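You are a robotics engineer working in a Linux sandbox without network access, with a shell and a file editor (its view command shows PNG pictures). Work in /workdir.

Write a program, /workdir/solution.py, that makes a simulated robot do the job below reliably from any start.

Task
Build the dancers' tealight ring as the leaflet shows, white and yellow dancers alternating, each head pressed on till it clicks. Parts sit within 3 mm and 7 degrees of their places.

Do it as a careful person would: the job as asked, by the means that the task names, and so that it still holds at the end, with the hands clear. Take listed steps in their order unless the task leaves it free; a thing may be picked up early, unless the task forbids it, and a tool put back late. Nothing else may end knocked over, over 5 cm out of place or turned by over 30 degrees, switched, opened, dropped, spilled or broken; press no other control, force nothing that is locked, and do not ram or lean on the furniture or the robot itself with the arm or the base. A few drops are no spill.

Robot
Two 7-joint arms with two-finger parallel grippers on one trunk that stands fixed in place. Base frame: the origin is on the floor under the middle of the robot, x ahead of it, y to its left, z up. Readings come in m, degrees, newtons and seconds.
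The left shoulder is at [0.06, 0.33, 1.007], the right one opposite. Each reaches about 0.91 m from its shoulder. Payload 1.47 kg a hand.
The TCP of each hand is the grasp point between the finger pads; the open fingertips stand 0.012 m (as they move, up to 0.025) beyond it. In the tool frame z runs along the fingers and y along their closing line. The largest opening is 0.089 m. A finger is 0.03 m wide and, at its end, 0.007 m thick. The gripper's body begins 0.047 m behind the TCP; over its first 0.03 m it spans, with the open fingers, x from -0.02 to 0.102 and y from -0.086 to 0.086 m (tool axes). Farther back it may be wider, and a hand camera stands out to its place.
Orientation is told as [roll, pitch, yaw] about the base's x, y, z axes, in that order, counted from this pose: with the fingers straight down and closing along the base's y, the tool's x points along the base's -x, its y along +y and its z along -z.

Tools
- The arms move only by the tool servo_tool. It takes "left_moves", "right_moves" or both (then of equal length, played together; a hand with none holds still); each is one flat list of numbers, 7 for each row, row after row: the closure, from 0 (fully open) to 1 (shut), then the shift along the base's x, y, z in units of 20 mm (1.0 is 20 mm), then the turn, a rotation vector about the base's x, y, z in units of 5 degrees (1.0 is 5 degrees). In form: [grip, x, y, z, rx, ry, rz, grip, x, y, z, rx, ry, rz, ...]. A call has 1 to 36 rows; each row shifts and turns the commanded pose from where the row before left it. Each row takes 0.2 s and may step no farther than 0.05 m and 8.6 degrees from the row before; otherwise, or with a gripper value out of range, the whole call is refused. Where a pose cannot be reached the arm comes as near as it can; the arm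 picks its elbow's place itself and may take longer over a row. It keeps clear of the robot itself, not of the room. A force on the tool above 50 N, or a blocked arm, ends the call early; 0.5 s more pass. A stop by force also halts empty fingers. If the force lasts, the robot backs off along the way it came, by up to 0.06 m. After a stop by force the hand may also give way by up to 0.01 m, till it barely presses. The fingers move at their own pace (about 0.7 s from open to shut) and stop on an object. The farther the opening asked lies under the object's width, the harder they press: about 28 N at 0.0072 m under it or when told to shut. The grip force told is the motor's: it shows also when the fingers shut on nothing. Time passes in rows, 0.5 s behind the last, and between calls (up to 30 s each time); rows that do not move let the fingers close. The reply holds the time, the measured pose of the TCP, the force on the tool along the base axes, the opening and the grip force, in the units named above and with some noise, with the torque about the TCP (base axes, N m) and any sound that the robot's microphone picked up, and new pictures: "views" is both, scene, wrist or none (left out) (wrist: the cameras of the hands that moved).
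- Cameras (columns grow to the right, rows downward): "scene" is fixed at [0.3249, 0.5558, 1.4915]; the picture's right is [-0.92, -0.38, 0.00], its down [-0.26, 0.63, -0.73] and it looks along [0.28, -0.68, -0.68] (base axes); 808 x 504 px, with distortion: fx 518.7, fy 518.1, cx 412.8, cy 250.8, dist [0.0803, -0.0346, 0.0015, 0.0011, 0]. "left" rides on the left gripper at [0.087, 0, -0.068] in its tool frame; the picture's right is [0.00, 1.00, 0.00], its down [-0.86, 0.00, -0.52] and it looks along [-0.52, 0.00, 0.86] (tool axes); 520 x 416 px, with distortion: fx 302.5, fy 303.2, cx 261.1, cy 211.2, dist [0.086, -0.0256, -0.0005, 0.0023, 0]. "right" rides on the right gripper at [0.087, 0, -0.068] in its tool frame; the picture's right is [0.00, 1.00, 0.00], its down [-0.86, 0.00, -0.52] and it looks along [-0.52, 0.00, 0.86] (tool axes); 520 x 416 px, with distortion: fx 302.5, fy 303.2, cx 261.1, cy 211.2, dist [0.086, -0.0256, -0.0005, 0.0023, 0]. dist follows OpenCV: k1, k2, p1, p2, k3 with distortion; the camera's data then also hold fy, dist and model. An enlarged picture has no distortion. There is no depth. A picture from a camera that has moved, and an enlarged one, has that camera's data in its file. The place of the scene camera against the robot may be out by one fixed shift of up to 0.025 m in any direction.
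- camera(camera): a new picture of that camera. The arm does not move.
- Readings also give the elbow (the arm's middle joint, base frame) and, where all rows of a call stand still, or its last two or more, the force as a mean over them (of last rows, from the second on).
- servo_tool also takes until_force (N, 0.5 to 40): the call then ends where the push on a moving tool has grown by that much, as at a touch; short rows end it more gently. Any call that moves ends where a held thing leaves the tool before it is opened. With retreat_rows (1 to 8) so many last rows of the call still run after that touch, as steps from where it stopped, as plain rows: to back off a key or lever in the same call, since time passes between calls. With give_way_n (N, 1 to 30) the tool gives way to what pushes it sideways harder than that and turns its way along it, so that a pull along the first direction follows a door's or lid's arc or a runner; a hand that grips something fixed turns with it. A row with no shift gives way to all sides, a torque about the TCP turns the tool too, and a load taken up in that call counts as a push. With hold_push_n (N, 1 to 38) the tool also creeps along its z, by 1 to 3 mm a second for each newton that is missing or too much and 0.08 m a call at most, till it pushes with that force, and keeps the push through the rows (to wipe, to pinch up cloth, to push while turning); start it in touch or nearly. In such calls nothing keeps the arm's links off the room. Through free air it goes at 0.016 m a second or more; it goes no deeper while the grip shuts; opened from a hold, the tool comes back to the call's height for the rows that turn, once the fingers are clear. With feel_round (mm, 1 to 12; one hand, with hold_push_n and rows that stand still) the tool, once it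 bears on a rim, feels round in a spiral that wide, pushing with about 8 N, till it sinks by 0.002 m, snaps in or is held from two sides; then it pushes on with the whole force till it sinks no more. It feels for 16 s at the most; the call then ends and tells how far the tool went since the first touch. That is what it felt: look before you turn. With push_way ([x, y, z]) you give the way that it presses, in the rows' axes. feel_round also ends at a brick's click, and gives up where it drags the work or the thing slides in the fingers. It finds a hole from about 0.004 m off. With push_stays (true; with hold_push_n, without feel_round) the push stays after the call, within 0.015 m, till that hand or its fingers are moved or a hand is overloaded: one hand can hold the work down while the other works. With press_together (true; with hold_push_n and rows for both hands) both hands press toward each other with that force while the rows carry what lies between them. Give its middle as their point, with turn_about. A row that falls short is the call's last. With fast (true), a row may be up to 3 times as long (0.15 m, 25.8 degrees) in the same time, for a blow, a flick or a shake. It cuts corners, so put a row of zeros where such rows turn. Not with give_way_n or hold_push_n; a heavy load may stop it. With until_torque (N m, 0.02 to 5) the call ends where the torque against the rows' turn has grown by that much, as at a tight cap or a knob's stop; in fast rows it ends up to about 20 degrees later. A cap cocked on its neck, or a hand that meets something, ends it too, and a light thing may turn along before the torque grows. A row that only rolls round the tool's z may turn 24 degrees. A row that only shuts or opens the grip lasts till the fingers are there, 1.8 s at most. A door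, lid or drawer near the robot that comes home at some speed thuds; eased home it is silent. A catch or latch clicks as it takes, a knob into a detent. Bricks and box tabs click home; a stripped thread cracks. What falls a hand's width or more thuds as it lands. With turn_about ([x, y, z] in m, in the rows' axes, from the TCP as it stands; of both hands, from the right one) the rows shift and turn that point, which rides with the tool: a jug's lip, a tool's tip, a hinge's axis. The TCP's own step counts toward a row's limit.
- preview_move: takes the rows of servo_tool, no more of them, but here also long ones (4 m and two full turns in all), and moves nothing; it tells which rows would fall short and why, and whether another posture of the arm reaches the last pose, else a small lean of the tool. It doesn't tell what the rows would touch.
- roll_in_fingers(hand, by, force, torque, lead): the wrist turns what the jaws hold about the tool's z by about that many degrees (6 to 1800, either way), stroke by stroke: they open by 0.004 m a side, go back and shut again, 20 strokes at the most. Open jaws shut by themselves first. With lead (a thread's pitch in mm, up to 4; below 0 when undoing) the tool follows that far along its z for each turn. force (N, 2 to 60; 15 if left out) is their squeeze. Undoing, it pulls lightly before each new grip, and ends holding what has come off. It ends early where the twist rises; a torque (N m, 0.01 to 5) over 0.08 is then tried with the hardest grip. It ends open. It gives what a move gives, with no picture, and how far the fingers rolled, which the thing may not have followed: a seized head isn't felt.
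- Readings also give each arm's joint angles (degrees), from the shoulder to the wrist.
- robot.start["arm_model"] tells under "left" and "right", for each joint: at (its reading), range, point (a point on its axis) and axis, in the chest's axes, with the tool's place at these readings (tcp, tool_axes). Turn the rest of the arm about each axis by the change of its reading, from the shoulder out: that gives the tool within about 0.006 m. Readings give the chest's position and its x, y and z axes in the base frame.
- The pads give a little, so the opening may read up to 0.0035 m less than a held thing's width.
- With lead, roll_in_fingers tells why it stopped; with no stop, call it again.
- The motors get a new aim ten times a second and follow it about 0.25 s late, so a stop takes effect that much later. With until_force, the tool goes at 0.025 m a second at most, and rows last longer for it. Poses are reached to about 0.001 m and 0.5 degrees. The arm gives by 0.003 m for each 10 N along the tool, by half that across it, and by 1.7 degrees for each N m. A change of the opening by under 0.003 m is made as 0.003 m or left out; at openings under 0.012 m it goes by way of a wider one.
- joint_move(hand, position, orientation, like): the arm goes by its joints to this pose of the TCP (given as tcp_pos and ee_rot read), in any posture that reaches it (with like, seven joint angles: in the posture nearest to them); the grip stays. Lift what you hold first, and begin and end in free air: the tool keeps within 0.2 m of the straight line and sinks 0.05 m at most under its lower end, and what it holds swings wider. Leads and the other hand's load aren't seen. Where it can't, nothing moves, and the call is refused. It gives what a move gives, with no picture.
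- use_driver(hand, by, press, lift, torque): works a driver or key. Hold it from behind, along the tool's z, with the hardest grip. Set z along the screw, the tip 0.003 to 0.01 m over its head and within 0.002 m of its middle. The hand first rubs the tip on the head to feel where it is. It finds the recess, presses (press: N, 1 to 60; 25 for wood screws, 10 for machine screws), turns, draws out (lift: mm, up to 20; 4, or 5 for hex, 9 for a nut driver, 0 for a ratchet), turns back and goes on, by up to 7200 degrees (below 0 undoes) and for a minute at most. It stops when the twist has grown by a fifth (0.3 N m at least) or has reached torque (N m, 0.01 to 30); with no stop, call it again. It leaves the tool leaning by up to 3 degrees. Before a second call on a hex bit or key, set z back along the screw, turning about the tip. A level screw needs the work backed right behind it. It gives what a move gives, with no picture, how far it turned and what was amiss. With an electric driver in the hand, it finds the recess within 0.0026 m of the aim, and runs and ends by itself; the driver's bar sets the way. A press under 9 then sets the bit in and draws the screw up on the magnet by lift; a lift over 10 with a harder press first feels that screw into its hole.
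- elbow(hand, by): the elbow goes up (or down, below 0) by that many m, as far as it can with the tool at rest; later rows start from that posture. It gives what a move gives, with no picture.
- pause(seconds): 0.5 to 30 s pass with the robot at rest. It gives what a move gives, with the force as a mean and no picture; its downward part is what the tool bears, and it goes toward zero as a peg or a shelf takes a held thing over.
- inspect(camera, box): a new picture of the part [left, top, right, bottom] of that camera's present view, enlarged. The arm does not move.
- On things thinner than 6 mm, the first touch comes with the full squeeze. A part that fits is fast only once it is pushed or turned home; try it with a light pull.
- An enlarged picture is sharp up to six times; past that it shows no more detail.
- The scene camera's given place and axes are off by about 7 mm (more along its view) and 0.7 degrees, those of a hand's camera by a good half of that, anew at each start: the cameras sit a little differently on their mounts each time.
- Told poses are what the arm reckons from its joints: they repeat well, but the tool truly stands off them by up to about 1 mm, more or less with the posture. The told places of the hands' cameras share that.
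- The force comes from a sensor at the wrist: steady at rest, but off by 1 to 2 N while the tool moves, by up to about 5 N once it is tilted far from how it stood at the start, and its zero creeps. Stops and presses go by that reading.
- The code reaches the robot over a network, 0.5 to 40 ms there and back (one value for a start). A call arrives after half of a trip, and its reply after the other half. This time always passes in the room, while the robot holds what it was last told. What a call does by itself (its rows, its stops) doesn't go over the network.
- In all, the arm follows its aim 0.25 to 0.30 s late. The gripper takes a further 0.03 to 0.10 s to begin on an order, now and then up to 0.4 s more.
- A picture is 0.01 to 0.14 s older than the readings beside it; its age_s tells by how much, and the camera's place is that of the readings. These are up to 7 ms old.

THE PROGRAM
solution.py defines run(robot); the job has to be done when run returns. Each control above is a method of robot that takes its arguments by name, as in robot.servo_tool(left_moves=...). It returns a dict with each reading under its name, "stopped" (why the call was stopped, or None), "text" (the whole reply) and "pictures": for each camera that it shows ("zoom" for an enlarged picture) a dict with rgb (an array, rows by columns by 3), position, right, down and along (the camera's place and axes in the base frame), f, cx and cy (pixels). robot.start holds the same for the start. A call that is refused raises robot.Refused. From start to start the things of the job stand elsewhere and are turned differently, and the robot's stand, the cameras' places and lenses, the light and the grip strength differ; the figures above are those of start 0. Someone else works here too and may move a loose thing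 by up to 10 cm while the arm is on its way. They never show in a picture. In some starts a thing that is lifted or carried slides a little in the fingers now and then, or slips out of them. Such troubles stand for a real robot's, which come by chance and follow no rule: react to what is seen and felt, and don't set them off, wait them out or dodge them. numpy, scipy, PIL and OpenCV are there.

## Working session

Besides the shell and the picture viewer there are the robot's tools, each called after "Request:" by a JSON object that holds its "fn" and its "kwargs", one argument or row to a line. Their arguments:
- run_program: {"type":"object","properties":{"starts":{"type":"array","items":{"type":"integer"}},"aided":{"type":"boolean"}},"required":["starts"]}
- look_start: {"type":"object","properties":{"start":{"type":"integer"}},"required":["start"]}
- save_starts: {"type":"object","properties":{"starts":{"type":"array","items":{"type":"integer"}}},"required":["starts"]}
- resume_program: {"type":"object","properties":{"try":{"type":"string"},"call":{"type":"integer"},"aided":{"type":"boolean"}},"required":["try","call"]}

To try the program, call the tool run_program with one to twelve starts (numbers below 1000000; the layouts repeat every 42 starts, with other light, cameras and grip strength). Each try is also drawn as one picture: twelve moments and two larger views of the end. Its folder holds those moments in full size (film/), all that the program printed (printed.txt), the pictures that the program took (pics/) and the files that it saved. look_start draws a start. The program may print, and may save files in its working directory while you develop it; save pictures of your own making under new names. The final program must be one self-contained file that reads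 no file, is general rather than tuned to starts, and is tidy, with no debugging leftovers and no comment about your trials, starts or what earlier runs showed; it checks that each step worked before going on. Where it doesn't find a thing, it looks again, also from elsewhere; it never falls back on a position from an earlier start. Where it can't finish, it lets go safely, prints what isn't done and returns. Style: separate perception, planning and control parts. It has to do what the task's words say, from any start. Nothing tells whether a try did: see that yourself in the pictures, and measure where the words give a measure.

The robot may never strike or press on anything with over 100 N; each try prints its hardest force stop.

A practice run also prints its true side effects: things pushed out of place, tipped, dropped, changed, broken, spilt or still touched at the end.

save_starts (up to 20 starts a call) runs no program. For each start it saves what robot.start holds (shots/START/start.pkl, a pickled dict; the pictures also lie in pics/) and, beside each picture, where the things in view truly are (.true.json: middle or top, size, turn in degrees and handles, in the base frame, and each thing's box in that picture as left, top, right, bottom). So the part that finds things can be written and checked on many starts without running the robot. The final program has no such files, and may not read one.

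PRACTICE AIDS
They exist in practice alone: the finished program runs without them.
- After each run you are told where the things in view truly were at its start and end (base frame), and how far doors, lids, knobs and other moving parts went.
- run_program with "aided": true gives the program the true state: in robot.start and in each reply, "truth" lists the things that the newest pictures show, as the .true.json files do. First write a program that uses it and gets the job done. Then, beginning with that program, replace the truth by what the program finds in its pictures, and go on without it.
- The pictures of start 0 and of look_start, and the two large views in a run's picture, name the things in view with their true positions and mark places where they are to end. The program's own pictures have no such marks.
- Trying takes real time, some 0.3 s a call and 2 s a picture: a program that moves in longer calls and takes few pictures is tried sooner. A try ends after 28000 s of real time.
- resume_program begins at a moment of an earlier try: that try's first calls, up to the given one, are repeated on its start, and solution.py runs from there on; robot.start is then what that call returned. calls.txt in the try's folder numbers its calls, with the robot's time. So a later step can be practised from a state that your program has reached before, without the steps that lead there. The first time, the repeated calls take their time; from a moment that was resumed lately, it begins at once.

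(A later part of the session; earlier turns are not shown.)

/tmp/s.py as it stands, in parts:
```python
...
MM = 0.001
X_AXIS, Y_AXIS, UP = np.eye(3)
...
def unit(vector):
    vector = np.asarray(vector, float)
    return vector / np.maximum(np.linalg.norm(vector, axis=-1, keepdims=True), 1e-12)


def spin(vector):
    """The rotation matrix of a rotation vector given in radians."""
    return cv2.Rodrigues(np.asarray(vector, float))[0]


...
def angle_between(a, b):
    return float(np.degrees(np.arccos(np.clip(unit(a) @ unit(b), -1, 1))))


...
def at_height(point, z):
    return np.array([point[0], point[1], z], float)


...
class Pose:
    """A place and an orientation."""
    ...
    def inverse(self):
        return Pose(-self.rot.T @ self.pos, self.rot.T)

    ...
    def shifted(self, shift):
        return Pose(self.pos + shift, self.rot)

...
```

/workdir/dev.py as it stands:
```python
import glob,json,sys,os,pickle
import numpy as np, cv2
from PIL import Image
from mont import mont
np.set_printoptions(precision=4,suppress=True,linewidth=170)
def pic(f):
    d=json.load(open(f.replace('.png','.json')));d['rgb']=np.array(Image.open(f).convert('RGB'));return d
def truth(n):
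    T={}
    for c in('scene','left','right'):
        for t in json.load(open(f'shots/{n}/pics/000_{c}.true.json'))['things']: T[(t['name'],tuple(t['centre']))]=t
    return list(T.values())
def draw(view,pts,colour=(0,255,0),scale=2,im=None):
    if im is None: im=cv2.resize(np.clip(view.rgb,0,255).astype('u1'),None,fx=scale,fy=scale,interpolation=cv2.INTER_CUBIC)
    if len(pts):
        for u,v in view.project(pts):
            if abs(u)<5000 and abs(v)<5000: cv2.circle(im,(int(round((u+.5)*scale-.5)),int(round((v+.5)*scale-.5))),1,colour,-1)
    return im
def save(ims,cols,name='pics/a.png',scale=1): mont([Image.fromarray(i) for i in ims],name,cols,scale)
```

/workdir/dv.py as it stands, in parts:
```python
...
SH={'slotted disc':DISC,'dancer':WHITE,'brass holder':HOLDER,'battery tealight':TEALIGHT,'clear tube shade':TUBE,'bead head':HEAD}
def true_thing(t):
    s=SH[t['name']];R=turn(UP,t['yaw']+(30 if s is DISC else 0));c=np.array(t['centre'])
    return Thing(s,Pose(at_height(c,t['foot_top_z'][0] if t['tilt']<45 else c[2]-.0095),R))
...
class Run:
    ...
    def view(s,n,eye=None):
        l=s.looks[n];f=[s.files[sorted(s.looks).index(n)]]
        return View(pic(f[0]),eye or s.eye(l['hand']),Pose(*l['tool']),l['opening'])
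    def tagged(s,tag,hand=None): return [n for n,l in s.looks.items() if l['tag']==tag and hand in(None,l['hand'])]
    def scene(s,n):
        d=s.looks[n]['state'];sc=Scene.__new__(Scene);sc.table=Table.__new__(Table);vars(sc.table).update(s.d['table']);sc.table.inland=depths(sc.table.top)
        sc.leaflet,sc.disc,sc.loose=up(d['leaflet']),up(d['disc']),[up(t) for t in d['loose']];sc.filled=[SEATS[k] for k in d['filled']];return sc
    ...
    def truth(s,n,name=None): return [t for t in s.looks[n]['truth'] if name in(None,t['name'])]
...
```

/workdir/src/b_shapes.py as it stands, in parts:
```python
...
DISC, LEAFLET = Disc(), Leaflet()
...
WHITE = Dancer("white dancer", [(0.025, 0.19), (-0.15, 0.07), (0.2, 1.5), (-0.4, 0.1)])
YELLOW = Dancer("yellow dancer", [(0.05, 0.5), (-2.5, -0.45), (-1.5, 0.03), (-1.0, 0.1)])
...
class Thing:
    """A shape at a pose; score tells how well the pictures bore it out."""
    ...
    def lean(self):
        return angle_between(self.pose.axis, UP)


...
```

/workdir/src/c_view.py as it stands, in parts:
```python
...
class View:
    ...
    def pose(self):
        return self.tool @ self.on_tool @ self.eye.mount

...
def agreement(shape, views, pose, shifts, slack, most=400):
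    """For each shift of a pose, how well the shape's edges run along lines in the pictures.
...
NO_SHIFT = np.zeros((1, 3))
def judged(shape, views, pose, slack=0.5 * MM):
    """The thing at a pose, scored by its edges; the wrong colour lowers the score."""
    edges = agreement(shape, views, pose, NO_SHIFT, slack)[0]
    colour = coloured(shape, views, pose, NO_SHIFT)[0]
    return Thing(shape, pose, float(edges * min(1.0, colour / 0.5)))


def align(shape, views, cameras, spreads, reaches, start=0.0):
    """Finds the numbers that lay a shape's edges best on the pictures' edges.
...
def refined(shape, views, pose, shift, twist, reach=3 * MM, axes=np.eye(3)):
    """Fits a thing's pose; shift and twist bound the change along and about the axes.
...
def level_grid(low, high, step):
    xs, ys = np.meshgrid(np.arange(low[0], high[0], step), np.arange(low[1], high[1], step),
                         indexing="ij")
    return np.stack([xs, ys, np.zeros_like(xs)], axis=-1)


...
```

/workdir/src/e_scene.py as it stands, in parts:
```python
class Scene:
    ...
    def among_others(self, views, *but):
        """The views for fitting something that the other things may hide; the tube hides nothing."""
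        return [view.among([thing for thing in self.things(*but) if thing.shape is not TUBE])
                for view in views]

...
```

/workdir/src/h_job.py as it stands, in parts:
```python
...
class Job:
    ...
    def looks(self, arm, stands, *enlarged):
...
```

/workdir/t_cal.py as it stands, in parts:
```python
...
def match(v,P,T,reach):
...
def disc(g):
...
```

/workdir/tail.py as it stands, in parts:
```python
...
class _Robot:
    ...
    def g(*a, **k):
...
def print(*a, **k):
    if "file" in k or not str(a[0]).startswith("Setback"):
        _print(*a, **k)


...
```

View /workdir/pics/x.png

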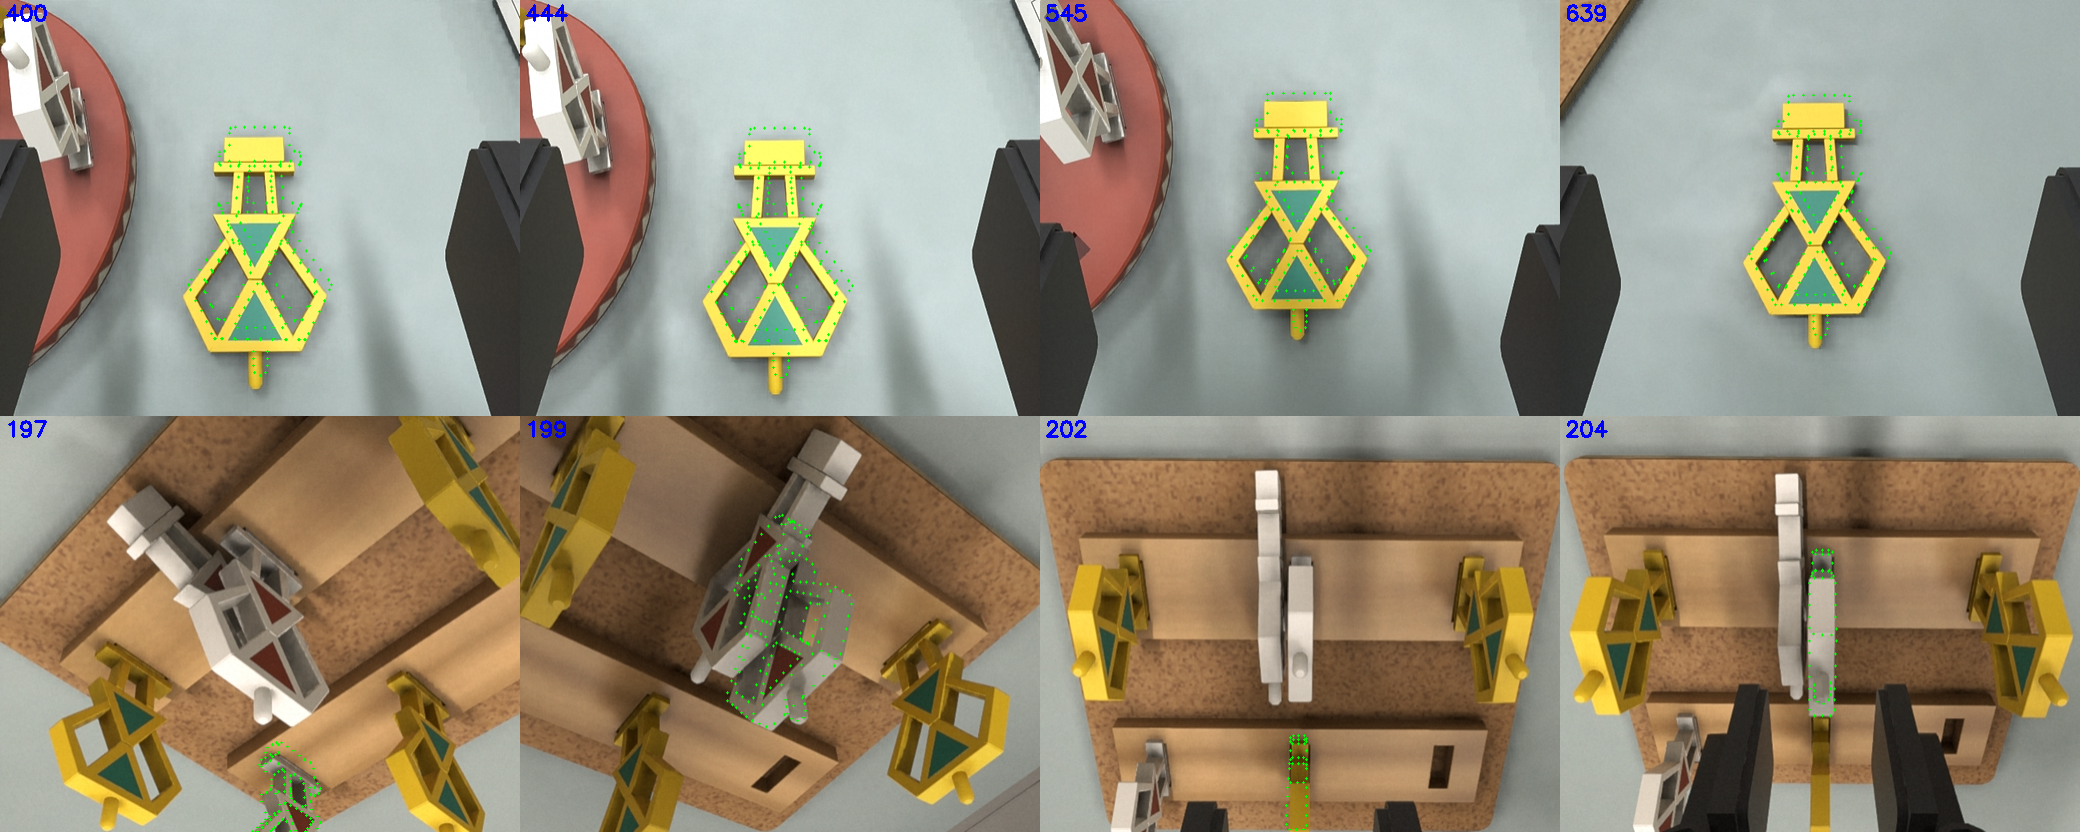

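```bash
cd /workdir; grep -a "calibrate" runs/038_*/log.txt runs/036_start151/log.txt | cut -c1-250; sed -n '/^def calibrate/,/^def [a-z]/p' src/*.py; cat t_cal.py
```

```text
runs/038_start152/log.txt:[ 33   50.4] calibrate 6 views disc [ 0.6004 -0.0373  0.749 ] lean 0.0 yaw 12.0 sc 0.91 | err [-1.6  0.7  0. ] tilt 0 yaw -78.0 mount [-1.8585  2.1803 -3.1077] [ 0.127   0.0032 -0.3216] (0.6s)
runs/038_start152/log.txt:[ 46   69.2] calibrate 6 views disc [ 0.6012 -0.0392  0.749 ] lean 0.0 yaw 12.0 sc 0.90 | err [-0.8 -1.2  0. ] tilt 0 yaw -78.0 mount [-0.366  -0.671  -0.4967] [-0.0019  0.1796 -0.1306] (0.6s)
runs/038_start153/log.txt:[ 32   48.8] calibrate 6 views disc [ 0.6303 -0.0022  0.749 ] lean 0.0 yaw 0.1 sc 0.91 | err [0.3 0.8 0. ] tilt 0 yaw -90.0 mount [-2.102   1.6183  5.1137] [ 0.0323 -0.1558 -0.0028] (0.6s)
runs/038_start153/log.txt:[ 45   66.2] calibrate 6 views disc [ 0.6299 -0.0026  0.749 ] lean 0.0 yaw -0.7 sc 0.92 | err [-0.1  0.4  0. ] tilt 0 yaw -90.0 mount [-2.1844 -2.2194 -0.273 ] [-0.5468 -0.0407  0.3486] (0.6s)
runs/038_start154/log.txt:[ 33   52.6] calibrate 6 views disc [0.4917 0.0118 0.749 ] lean 0.0 yaw 47.4 sc 0.91 | err [-0.3 -0.2  0. ] tilt 0 yaw -103.0 mount [-0.7884  3.6166 -6.1577] [ 0.1771 -0.1391  0.0942] (0.6s)
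runs/038_start154/log.txt:[ 47   71.2] calibrate 6 views disc [0.4919 0.0118 0.749 ] lean 0.0 yaw 47.2 sc 0.92 | err [-0.1 -0.2  0. ] tilt 0 yaw -103.0 mount [-1.794  -0.4109  0.9751] [-0.1334  0.5697  0.0057] (0.6s)
runs/038_start155/log.txt:[ 37   54.9] calibrate 6 views disc [ 0.7099 -0.0163  0.749 ] lean 0.0 yaw 41.1 sc 0.89 | err [-0.1  0.7  0. ] tilt 0 yaw -109.0 mount [-1.937  -1.7828 -2.5883] [ 0.2715 -0.1499  0.1244] (0.6s)
runs/038_start155/log.txt:[ 53   78.3] calibrate 6 views disc [ 0.7096 -0.0161  0.749 ] lean 0.0 yaw 40.9 sc 0.90 | err [-0.4  0.9  0. ] tilt 0 yaw -109.0 mount [3.0951 0.5249 0.4394] [ 0.3804  0.2407 -0.3998] (0.5s)
runs/038_start168/log.txt:[ 32   51.8] calibrate 6 views disc [ 0.6868 -0.0291  0.749 ] lean 0.0 yaw 6.0 sc 0.91 | err [-0.2 -0.1  0. ] tilt 0 yaw -83.0 mount [ 1.6263 -3.7194  4.809 ] [-0.0788 -0.541   0.4796] (0.5s)
runs/038_start168/log.txt:[ 49   73.5] calibrate 6 views disc [ 0.6869 -0.0294  0.749 ] lean 0.0 yaw 7.1 sc 0.90 | err [-0.1 -0.4  0. ] tilt 0 yaw -83.0 mount [ 0.5523 -1.515  -4.5046] [-0.5246  0.0896 -0.1367] (0.6s)
runs/038_start169/log.txt:[ 33   50.1] calibrate 6 views disc [0.4923 0.0175 0.749 ] lean 0.0 yaw 17.2 sc 0.90 | err [ 0.3 -0.5  0. ] tilt 0 yaw -73.0 mount [-1.2092  2.781  -9.2682] [0.2738 0.0264 0.1467] (0.6s)
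runs/038_start169/log.txt:[ 47   68.4] calibrate 6 views disc [0.4919 0.0178 0.749 ] lean 0.0 yaw 17.1 sc 0.91 | err [-0.1 -0.2  0. ] tilt 0 yaw -73.0 mount [-1.3868  0.8235 -2.035 ] [ 0.1983 -0.1611 -0.5423] (0.6s)
runs/038_start170/log.txt:[ 33   49.6] calibrate 6 views disc [0.5421 0.0901 0.749 ] lean 0.0 yaw 53.2 sc 0.90 | err [ 0.1 -0.9  0. ] tilt 0 yaw -97.0 mount [ -2.4428   0.6595 -11.2277] [-0.2199  0.3683 -0.5801] (0.6s)
runs/038_start170/log.txt:[ 47   68.5] calibrate 6 views disc [0.5429 0.0907 0.749 ] lean 0.0 yaw 53.1 sc 0.90 | err [ 0.9 -0.3  0. ] tilt 0 yaw -97.0 mount [ 0.5495  1.753  -2.67  ] [0.0388 0.0025 0.0979] (0.6s)
runs/038_start172/log.txt:[ 33   52.0] calibrate 6 views disc [0.5943 0.0335 0.749 ] lean 0.0 yaw 5.6 sc 0.90 | err [0.3 0.5 0. ] tilt 0 yaw -84.0 mount [ 0.5161 -0.7974 -3.1537] [0.4265 0.4053 0.1079] (0.6s)
runs/038_start172/log.txt:[ 47   70.4] calibrate 6 views disc [0.5941 0.033  0.749 ] lean 0.0 yaw 6.0 sc 0.90 | err [ 0.1 -0.   0. ] tilt 0 yaw -84.0 mount [-5.2174  1.9927 -2.1335] [ 0.1209  0.3754 -0.3214] (0.6s)
runs/036_start151/log.txt:[ 33   51.0] calibrate 6 views disc [0.5673 0.0119 0.749 ] lean 0.0 yaw 52.6 sc 0.90 | err [1.3 0.9 0. ] tilt 0 yaw -97.0 mount [ 2.3821 -3.8588  5.7654] [0.2415 0.1208 0.2698] (0.5s)
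runs/036_start151/log.txt:[ 47   69.5] calibrate 6 views disc [0.5672 0.0114 0.749 ] lean 0.0 yaw 53.0 sc 0.91 | err [1.2 0.4 0. ] tilt 0 yaw -97.0 mount [ 4.9083 -4.4994 -0.2754] [0.0105 0.1636 0.1045] (0.5s)
def calibrate(views, disc):
    """Fits a camera's seat on its hand to views of the disc from all round; gives the disc."""
    eye = views[0].eye

    def disc_pose(numbers):
        return Pose(disc.pose.pos + at_height(numbers[6:8], 0), spin(UP * numbers[8]) @ disc.pose.rot)

    def mount(numbers):
        return Pose(numbers[:3], spin(numbers[3:6]))

    def cameras(numbers):
        back = disc_pose(numbers).inverse()
        return [back @ view.tool @ view.on_tool @ mount(numbers) for view in views]

    def misfit(numbers):
        shown = [view.pixels(camera.to_local(DISC.middle))
                 for view, camera in zip(views, cameras(numbers))]
        return np.append(np.subtract(shown, middles) / 2, numbers / spreads)

    shifts = level_grid((-0.05, -0.05), (0.05, 0.05), 2.5 * MM).reshape(-1, 3)
    middles = [view.project(disc.middle + shifts[agreement(DISC, [view], disc.pose, shifts, 2 * MM).argmax()])
               for view in views]
    spreads = np.array([4 * MM, 4 * MM, 7 * MM, 0.01, 0.01, 0.01, 0.02, 0.02, 0.05])
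    rough = least_squares(misfit, np.zeros(len(spreads)), x_scale=spreads, loss="soft_l1").x
    numbers = align(DISC, views, cameras, spreads, np.geomspace(5 * MM, 0.4 * MM, 10), rough)
    eye.mount = mount(numbers)
    fits = [judged(DISC, [view], disc_pose(numbers)) for view in views]
    if len(fits) < 3 or min(fit.score for fit in fits) < FOUND:
        eye.mount = Pose()
        raise Trouble("the pictures of the disc do not agree")
    return fits[-1]


def hole_darkness(view, head, end):
from dev import *
exec(open('src/a_base.py').read())
class View:
    def __init__(s,p):
        s.rgb=p['rgb'].astype('f4');R=np.array([p['right'],p['down'],p['along']],float).T;u,_,vt=np.linalg.svd(R)
        s.told=Pose(p['position'],u@vt);s.pose=s.told;s.f=np.array([p['f'],p.get('fy',p['f'])]);s.c=np.array([p['cx'],p['cy']]);s.d=np.array(p.get('dist',np.zeros(5)));s.fs=1;s.dc=np.zeros(2)
    def project(s,P):
        c=s.pose.to_local(P);n=c[...,:2]/np.maximum(c[...,2:],1e-3);x,y=n[...,0],n[...,1];r2=np.minimum(x*x+y*y,2.);k1,k2,p1,p2,_=s.d
        g=1+r2*(k1+k2*r2)
        return np.stack([x*g+2*p1*x*y+p2*(r2+2*x*x),y*g+p1*(r2+2*y*y)+2*p2*x*y],-1)*s.f*s.fs+s.c+s.dc
    def sample(s,uv): return cv2.remap(s.rgb,uv[...,0].astype('f4'),uv[...,1].astype('f4'),cv2.INTER_CUBIC,borderMode=cv2.BORDER_REPLICATE)
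def match(v,P,T,reach):
    uv=v.project(P);t=unit(v.project(P+1e-4*T)-uv);n=np.c_[-t[:,1],t[:,0]]
    s=np.arange(-reach-1.5,reach+1.51,.5)
    pr=sum(v.sample(uv[:,None]+s[None,:,None]*n[:,None]+k*t[:,None]) for k in(-1,0,1))/3
    g=np.linalg.norm(pr[:,2:]-pr[:,:-2],axis=2);s=s[1:-1]
    pk=(g[:,1:-1]>=g[:,2:])&(g[:,1:-1]>g[:,:-2]);sc=np.where(pk,np.sqrt(g[:,1:-1])*np.exp(-.5*(s[1:-1]/reach)**2),0)
    i=sc.argmax(1)+1;k=np.arange(len(P));a,b,c=g[k,i-1],g[k,i],g[k,i+1]
    off=s[i]+.25*(a-c)/np.minimum(a-2*b+c,-1e-6)
    h,w=v.rgb.shape[:2]
    ok=(sc.max(1)>0)&(b>5)&(uv>3).all(1)&(uv<[w-4,h-4]).all(1)
    return uv+off[:,None]*n,n,ok
def disc(g):
    Rs,l,w,Rr,Ro=g;P=[];T=[]
    for k in range(6):
        e=heading(60.*k);t=heading(60.*k+90)
        for sg in(-1,1):
            for u in np.linspace(-.8,.8,9):P.append(e*(Rs+sg*w/2)+t*u*l/2);T.append(t)
            for u in (-.4,0,.4):P.append(e*(Rs+u*w/2)+t*sg*l/2);T.append(e)
    for R,n in((Rr,36),(Ro,90)):
        for a in np.arange(n)*360/n:P.append(heading(a)*R);T.append(heading(a+90))
    return np.array(P),np.array(T)
from scipy.optimize import least_squares
fs=[f for f in sorted(glob.glob('runs/007_start1/pics/*.png')) if '000_' not in f]
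g0=np.array([62,25.3,8.6,23.35,80])*MM
ims=[]
for name,files in(('right',fs[:6]),('left',fs[6:12])):
  for free in (list(range(9)),list(range(14)),list(range(10))+[14],list(range(9))+list(range(10,18))):
    V=[View(pic(f)) for f in files]
    x=np.zeros(18)
    def model(x):
        for v in V:v.pose=v.told@Pose(x[:3]*MM,spin(np.radians(x[3:6])));v.fs=1+x[15]/100;v.dc=x[16:18]
        D=Pose([.492+x[6]*MM,.018+x[7]*MM,.758+x[9]*MM],turn(UP,-43+x[8]));P,T=disc(g0+x[10:15]*MM);return D.to_world(P),T@D.rot.T
    for reach in(12,8,5,3,2,2):
        P,T=model(x);M=[match(v,P,T,reach) for v in V]
        def res(y):
            z=x.copy();z[free]=y;P,_=model(z);return np.concatenate([((v.project(P)-q)*n).sum(1)[ok] for v,(q,n,ok) in zip(V,M)])
        r=least_squares(res,x[free],loss='cauchy',f_scale=reach/6,max_nfev=8);x[free]=r.x
    print(name,x.round(2),np.median(abs(r.fun)))
    if len(free)==14:
        for v,(q,n,ok) in zip(V,M):
            x2=x.copy()
            def res(y):
                z=x.copy();z[6:10]=y;P,_=model(z);return ((v.project(P)-q)*n).sum(1)[ok]
            r=least_squares(res,x[6:10],loss='cauchy',f_scale=.3);print('    ',(r.x-x[6:10]).round(2),np.median(abs(r.fun)).round(2))
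        P,_=model(x);ims+=[draw(v,P) for v in V[1:3]]
save(ims,2,scale=.8)
```

```bash
cd /workdir; sed -n '/^def align/,/^def refined/p' src/c_view.py; sed -n '/^class Eye/,/def among/p' src/c_view.py | head -90
```

```text
def align(shape, views, cameras, spreads, reaches, start=0.0):
    """Finds the numbers that lay a shape's edges best on the pictures' edges.

    cameras(numbers) gives each view's camera in the shape's frame. spreads tells how far
    each number may stray from zero, and reaches how far edges are sought in each round.
    """
    spreads = np.asarray(spreads, float)
    loose = np.diag(spreads)[spreads > 0]
    state = (start * np.ones(len(spreads)))[spreads > 0] / spreads[spreads > 0]
    for reach in reaches:
        now = cameras(state @ loose)
        nudged = [cameras((state + 1e-3 * step) @ loose) for step in np.eye(len(loose))]
        slopes, gaps, bounds = [], [], []
        for k, view in enumerate(views):
            points, ways = shape.edges(now[k].pos)
            pixels, normals = view.lines_at(now[k].to_local(points), ways @ now[k].rot)
            span = np.clip(reach * view.focal[0] / np.linalg.norm(now[k].pos - shape.middle), 1.5, 25)
            offsets, found = view.edge_offsets(pixels, normals, span)
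            found &= view.unhidden(now[k].to_local(points))
            moved = np.array([view.pixels(other[k].to_local(points)) for other in nudged])
            slopes.append(((moved - pixels) * normals).sum(axis=2).T[found] / 1e-3)
            gaps.append(offsets[found])
            bounds.append(np.full(found.sum(), span / 4))
        slopes, gaps, bounds = map(np.concatenate, (slopes, gaps, bounds))
        step = np.zeros(len(state))
        for widen in (4, 2, 1, 1, 1):
            weights = 0.25 / ((widen * bounds) ** 2 + (gaps - slopes @ step) ** 2)
            step = np.linalg.solve(slopes.T * weights @ slopes + np.eye(len(state)),
                                   slopes.T @ (weights * gaps) - state)
        state += step
    return state @ loose


def refined(shape, views, pose, shift, twist, reach=3 * MM, axes=np.eye(3)):
class Eye:
    """What is learnt of a hand's camera: how it sits and how it shows the table's colour."""

    def __init__(self):
        self.mount = Pose()
        self.table_tint = np.zeros(2)


class View:
    """One picture with its lens, and the hand that took it."""

    def __init__(self, picture, eye, tool, opening):
        axes = np.array([picture[name] for name in ("right", "down", "along")], float).T
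        told = Pose(picture["position"], Rotation.from_matrix(axes).as_matrix())
        self.eye, self.tool, self.on_tool = eye, tool, tool.inverse() @ told
        self.rgb = np.asarray(picture["rgb"], np.float32)
        self.focal = np.array([picture["f"], picture.get("fy", picture["f"])])
        self.centre = np.array([picture["cx"], picture["cy"]])
        self.bend = np.array(picture.get("dist", np.zeros(5)), float)
        self.fields, self.others = {}, []
        self.free = np.ones(self.rgb.shape[:2], np.uint8)
        for low, high in finger_boxes(opening):
            self.cover(self.tool.to_world(box_skin(low - MM, high + MM, 0.02)))

    @property
    def pose(self):
        return self.tool @ self.on_tool @ self.eye.mount

    def cover(self, points):
        """Rules out the part of the picture that a convex body hides."""
        local = self.pose.to_local(points)
        local = local[local[:, 2] > 15 * MM]
        if len(local) > 2:
            hull = cv2.convexHull(np.rint(self.pixels(local)).astype(np.int32))
            cv2.fillConvexPoly(self.free, hull, 0)
            cv2.polylines(self.free, [hull], True, 0, 2 + int(2 * MM * self.scale(points.mean(axis=0))))

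    def behind(self, clouds):
        view = copy.copy(self)
        view.free = self.free.copy()
        for cloud in clouds:
            view.cover(cloud)
        return view

    def among(self, things):
```

```bash
cd /workdir; cat > t_cal2.py <<'E'
from dv import *
import sys
def calib(views, disc, size=0, dz=0):
    eye = views[0].eye
    def disc_pose(n): return Pose(disc.pose.pos + (n[6],n[7],n[10]), spin(UP * n[8]) @ disc.pose.rot)
    def mount(n): return Pose(n[:3], spin(n[3:6]))
    def cameras(n):
        back = disc_pose(n).inverse();top=UP*DISC.height
        cs=[back @ view.tool @ view.on_tool @ mount(n) for view in views]
        return [c.shifted((c.pos-top)*n[9]) for c in cs]
    spreads = np.array([4 * MM, 4 * MM, 7 * MM, 0.01, 0.01, 0.01, 0.02, 0.02, 0.05,size,dz])
    start=np.r_[eye.mount.pos,Rotation.from_matrix(eye.mount.rot).as_rotvec(),0,0,0,0,0]
    n = align(DISC, views, cameras, spreads, np.geomspace(2 * MM, 0.4 * MM, 7), start)
    return mount(n),n
names=sorted(os.path.basename(d) for d in glob.glob('runs/03[4568]_*'))
out=[]
for name in names:
    R=Run(name);g=R.tagged('get_to_know');T={}
    for hand in('right','left'):
        ns=[n for n in g if R.looks[n]['hand']==hand][-6:]
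        eye=R.eye(hand);base=eye.mount
        V=[R.view(n,eye) for n in ns];disc=R.scene(ns[-1]+1 if ns[-1]+1 in R.looks else min(m for m in R.looks if m>g[-1])).disc
        ex=[n for n in R.tagged('examine',hand)];pairs=[(a,b) for a,b in zip(ex,ex[1:]) if b-a<=3][::2][:8]
        tests=[]
        for a,b in pairs:
            vs=[R.view(a,eye),R.view(b,eye)]
            tr=[t for t in R.truth(b) if t['name'] in SH and t['tilt']<1 and t['name']!='slotted disc']
            if not tr: continue
            t=min(tr,key=lambda t:sum(angle_between(v.pose.axis,np.array(t['centre'])-v.pose.pos) for v in vs))
            th=true_thing(t)
            if th.shape is WHITE and judged(YELLOW,vs,th.pose,2*MM).score>judged(WHITE,vs,th.pose,2*MM).score: th=Thing(YELLOW,th.pose)
            tests.append((th,vs))
        row={}
        for key,kw in (('A',{}),('B',dict(size=.01)),('C',dict(size=.003)),('D',dict(dz=1*MM))):
            eye.mount=base;m,n=calib(V,disc,**kw);eye.mount=m;E=[]
            for th,vs in tests:
                f=refined(th.shape,vs,th.pose,3*MM,2)
                if f.score>.5: E.append((f.middle-th.middle)*1e3)
            row[key]=(np.array(E),n)
        out.append((name,hand,row))
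        print(name,hand[0],len(row['A'][0]),*[f"{k} {np.round(E.mean(0),1)} s{n[9]*100:.2f} z{n[10]*1e3:.1f}|" for k,(E,n) in row.items() if len(E)],flush=True)
pickle.dump(out,open('/tmp/cal2.pkl','wb'))
for k in 'ABCD':
    E=np.vstack([r[k][0] for _,_,r in out if len(r[k][0])]);print(k,np.sqrt((E**2).mean(0)).round(2),E.mean(0).round(2),np.abs(E).max(0).round(1))
E
timeout 570 python t_cal2.py > /tmp/cal2.txt 2>&1; tail -4 /tmp/cal2.txt; grep "168\|146\|151\|154" /tmp/cal2.txt
```

```text
A [0.7  0.74 0.63] [-0.07 -0.11 -0.09] [2.5 2.8 2.9]
B [0.71 0.75 0.64] [-0.07 -0.11 -0.09] [2.6 2.8 3. ]
C [0.7  0.74 0.64] [-0.07 -0.11 -0.09] [2.6 2.8 3. ]
D [0.69 0.73 1.13] [-0.04 -0.11 -0.61] [2.3 2.5 3.5]
036_start146 r 8 A [-0.4  0.2  0.1] s0.00 z0.0| B [-0.4  0.2  0.1] s-0.09 z0.0| C [-0.4  0.2  0.1] s-0.06 z0.0| D [-0.5  0.2 -0.8] s0.00 z-1.5|
036_start146 l 3 A [-0.2 -0.6  0.4] s0.00 z0.0| B [-0.2 -0.6  0.4] s-0.19 z0.0| C [-0.2 -0.6  0.4] s-0.13 z0.0| D [-0.2 -0.6  0.3] s0.00 z-0.2|
036_start151 r 4 A [ 1.1  0.5 -0.6] s0.00 z0.0| B [ 1.1  0.5 -0.7] s-0.35 z0.0| C [ 1.1  0.5 -0.6] s-0.15 z0.0| D [ 1.2  0.5 -2. ] s0.00 z-2.4|
036_start151 l 5 A [0.6 0.6 0.2] s0.00 z0.0| B [0.6 0.6 0.2] s0.38 z0.0| C [0.6 0.6 0.2] s0.17 z0.0| D [ 0.6  0.6 -0. ] s0.00 z-0.6|
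038_start154 r 4 A [-0.2 -0.3 -0.8] s0.00 z0.0| B [-0.2 -0.3 -0.8] s-0.17 z0.0| C [-0.2 -0.3 -0.8] s-0.08 z0.0| D [-0.2 -0.3 -1.3] s0.00 z-1.4|
038_start154 l 5 A [-0.  -0.8  0.6] s0.00 z0.0| B [ 0.  -0.8  0.6] s0.47 z0.0| C [-0.  -0.8  0.6] s0.27 z0.0| D [-0.1 -0.8  0.7] s0.00 z0.5|
038_start168 r 6 A [-0.3  0.7 -1.2] s0.00 z0.0| B [-0.5  0.7 -1. ] s-0.35 z0.0| C [-0.4  0.7 -1.1] s-0.13 z0.0| D [-0.   0.5 -2.9] s0.00 z-2.7|
038_start168 l 6 A [-0.2 -0.3 -0.4] s0.00 z0.0| B [-0.1 -0.3 -0.4] s0.08 z0.0| C [-0.2 -0.3 -0.4] s0.03 z0.0| D [-0.1 -0.3 -1. ] s0.00 z-0.8|
```

```bash
cd /workdir; cat > x.py <<'E'
from dv import *
for name,ns in (('038_start168',(400,444,490,545,547,639,684)),):
  R=Run(name)
  for n in ns:
    k=min(R.looks,key=lambda m:abs(m-n));v=R.view(k);sc=R.scene(k)
    part=max([t for t in sc.loose if isinstance(t.shape,Dancer)],key=lambda t:-angle_between(v.pose.axis,t.middle-v.pose.pos))
    vs=sc.among_others([v],part);o=[]
    for reach in (3,5,7):
        s=refined(part.shape,vs,part.pose,(2*MM,2*MM,.2*MM),(.2,.2,.7),reach*MM)
        o.append((np.round((s.middle-part.middle)*1e3,1),agreement(part.shape,vs,s.pose,NO_SHIFT,.5*MM).round(2)))
    sh=level_grid((-.005,-.005),(.0051,.0051),MM).reshape(-1,3);a=agreement(part.shape,vs,part.pose,sh,.7*MM)
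    s=refined(part.shape,vs,part.pose.shifted(sh[a.argmax()]),(2*MM,2*MM,.2*MM),(.2,.2,.7),2*MM)
    f=refined(part.shape,vs,s.pose,(2*MM,2*MM,3*MM),(.2,.2,.7),2*MM)
    print(k,o,'| grid',np.round((s.middle-part.middle)*1e3,1),agreement(part.shape,vs,s.pose,NO_SHIFT,.5*MM).round(2),np.round((f.middle-part.middle)*1e3,1),agreement(part.shape,vs,f.pose,NO_SHIFT,.5*MM).round(2))
E
python x.py
```

```text
400 [(array([ 0.1, -0.5, -0. ]), array([0.29])), (array([-2.7, -3.5, -0. ]), array([0.81])), (array([-2.7, -3.5, -0. ]), array([0.81]))] | grid [-2.7 -3.5 -0. ] [0.81] [-2.7 -3.4 -1. ] [0.82]
444 [(array([ 0.2, -1.2, -0. ]), array([0.29])), (array([-0.1, -1.3, -0. ]), array([0.3])), (array([-2.8, -4.4, -0. ]), array([0.82]))] | grid [-2.8 -4.4 -0. ] [0.82] [-2.8 -4.4 -0.4] [0.82]
490 [(array([ 0.3, -0.6, -0. ]), array([0.29])), (array([-2.6, -3.7, -0. ]), array([0.81])), (array([-2.6, -3.7, -0. ]), array([0.81]))] | grid [-2.6 -3.7 -0. ] [0.81] [-2.6 -3.6 -0.9] [0.81]
545 [(array([-1.6, -2.7,  0. ]), array([0.78])), (array([-1.6, -2.7,  0. ]), array([0.78])), (array([-1.6, -2.7,  0. ]), array([0.78]))] | grid [-1.6 -2.7 -0. ] [0.78] [-1.6 -2.7 -0.1] [0.78]
547 [(array([-1. , -2.3, -0. ]), array([0.83])), (array([-1. , -2.3, -0. ]), array([0.83])), (array([-1. , -2.3, -0. ]), array([0.83]))] | grid [-1.  -2.3 -0. ] [0.83] [-1.  -2.3 -0.1] [0.83]
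639 [(array([ 0.7,  0.1, -0. ]), array([0.31])), (array([-3.6,  0.3,  0. ]), array([0.77])), (array([-3.6,  0.3,  0. ]), array([0.77]))] | grid [-3.6  0.3  0. ] [0.77] [-3.6  0.3  0.2] [0.78]
684 [(array([-2.6, -0.7,  0. ]), array([0.78])), (array([-2.6, -0.7,  0. ]), array([0.78])), (array([-2.6, -0.7,  0. ]), array([0.78]))] | grid [-2.6 -0.7  0. ] [0.78] [-2.5 -0.7  1.4] [0.77]
```

```bash
cd /workdir; cat > x.py <<'E'
from dv import *
import re
rows=[]
for d in sorted(glob.glob('runs/02[3-9]_*')+glob.glob('runs/03[0-8]_*')):
    try: R=Run(os.path.basename(d))
    except Exception: continue
    for l in open(d+'/log.txt',errors='ignore'):
        m=re.match(r'\[\s*(\d+) .*?\] confirmed (.*?) \[(.*?)\] lean.*err \[(.*?)\]',l)
        if m and int(m.group(1)) in R.looks:
            lk=R.looks[int(m.group(1))];T=Pose(*lk['tool']);tilt=angle_between(T.axis,-UP);e=np.array(m.group(4).split(),float)
            if tilt>20 and np.abs(e).max()<8:
                h=unit(at_height(T.axis,0));p=np.array(m.group(3).split(),float)
                rows.append((os.path.basename(d),lk['hand'][0],int(m.group(1)),round(tilt),round(e@h,1),round(e@np.cross(UP,h),1),round(T.rot[2,0],2),round(T.pos[2]-p[2],2)))
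a=np.array([r[3:] for r in rows])
for lo,hi in((20,35),(35,50),(50,70)):
  for up_ in (1,-1):
    s=a[(a[:,0]>=lo)&(a[:,0]<hi)&(a[:,3]*up_>0)]
    if len(s): print(lo,hi,up_,len(s),s[:,1:3].mean(0).round(2),s[:,1:3].std(0).round(2))
import collections
by=collections.defaultdict(list)
for r in rows:
    if r[3]>=40: by[r[0],r[1]].append(r[4:6])
for k,v in by.items(): print(k,len(v),np.mean(v,0).round(1))
E
python x.py
```

```text
20 35 1 54 [-0.67  0.  ] [0.75 0.73]
20 35 -1 70 [-0.3   0.08] [0.97 0.63]
35 50 1 49 [-0.75  0.  ] [0.88 0.78]
35 50 -1 47 [0.27 0.13] [0.96 0.73]
50 70 1 68 [-0.61 -0.28] [1.06 0.72]
('023_start100', 'r') 3 [-1.2  0.9]
('023_start100', 'l') 2 [-1.5  1. ]
('023_start85', 'r') 2 [-0.2 -0.5]
('023_start87', 'r') 4 [ 0.  -0.6]
('023_start91', 'l') 2 [-1.1 -0.1]
('023_start92', 'r') 1 [ 1.9 -1.6]
('023_start93', 'l') 2 [-0.2 -1.2]
('023_start94', 'l') 2 [0.2 0. ]
('023_start94', 'r') 2 [-1.4 -0.4]
('025_start102', 'l') 2 [ 0.4 -0.4]
('025_start127', 'l') 2 [0.6 1.3]
('025_start128', 'l') 2 [-0.2 -1. ]
('025_start131', 'r') 6 [-0.9 -0.3]
('025_start132', 'l') 2 [-0.  0.]
('025_start132', 'r') 2 [-0.7 -0.4]
('027_start101', 'r') 2 [-0.2 -0.8]
('027_start128', 'l') 2 [-1.3 -1.2]
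('027_start128', 'r') 2 [-2.2 -0.4]
('027_start131', 'l') 4 [ 0.  -0.6]
('027_start134', 'r') 2 [-0.3 -0.9]
('027_start134', 'l') 2 [-0.1 -0.8]
('034_start171', 'l') 2 [ 1.4 -1.2]
('035_start136', 'r') 2 [-1.   0.6]
('035_start142', 'l') 2 [-1.6 -0.2]
('035_start143', 'r') 2 [-2.  -0.2]
('035_start176', 'r') 6 [-1.2  0.4]
('035_start176', 'l') 4 [-0.1 -0.3]
('036_start144', 'l') 2 [ 0.2 -0.1]
('036_start144', 'r') 4 [-1.4 -0.5]
('036_start147', 'l') 2 [ 0.4 -0.2]
('036_start148', 'r') 4 [-2.8 -1.1]
('036_start148', 'l') 2 [-0.8 -1. ]
('036_start149', 'l') 2 [ 1.8 -1.4]
('036_start150', 'l') 2 [ 0.6 -0.4]
('037_start151', 'r') 2 [-0.6  1.4]
('038_start153', 'l') 4 [0.2 0.3]
('038_start155', 'r') 2 [-0.9  1.5]
('038_start155', 'l') 10 [-0.2  0.4]
('038_start168', 'r') 4 [-2.2  0.7]
('038_start169', 'r') 2 [-1.  -0.5]
('038_start169', 'l') 4 [-0.6 -0.1]
('038_start170', 'l') 2 [0.5 0.3]
```

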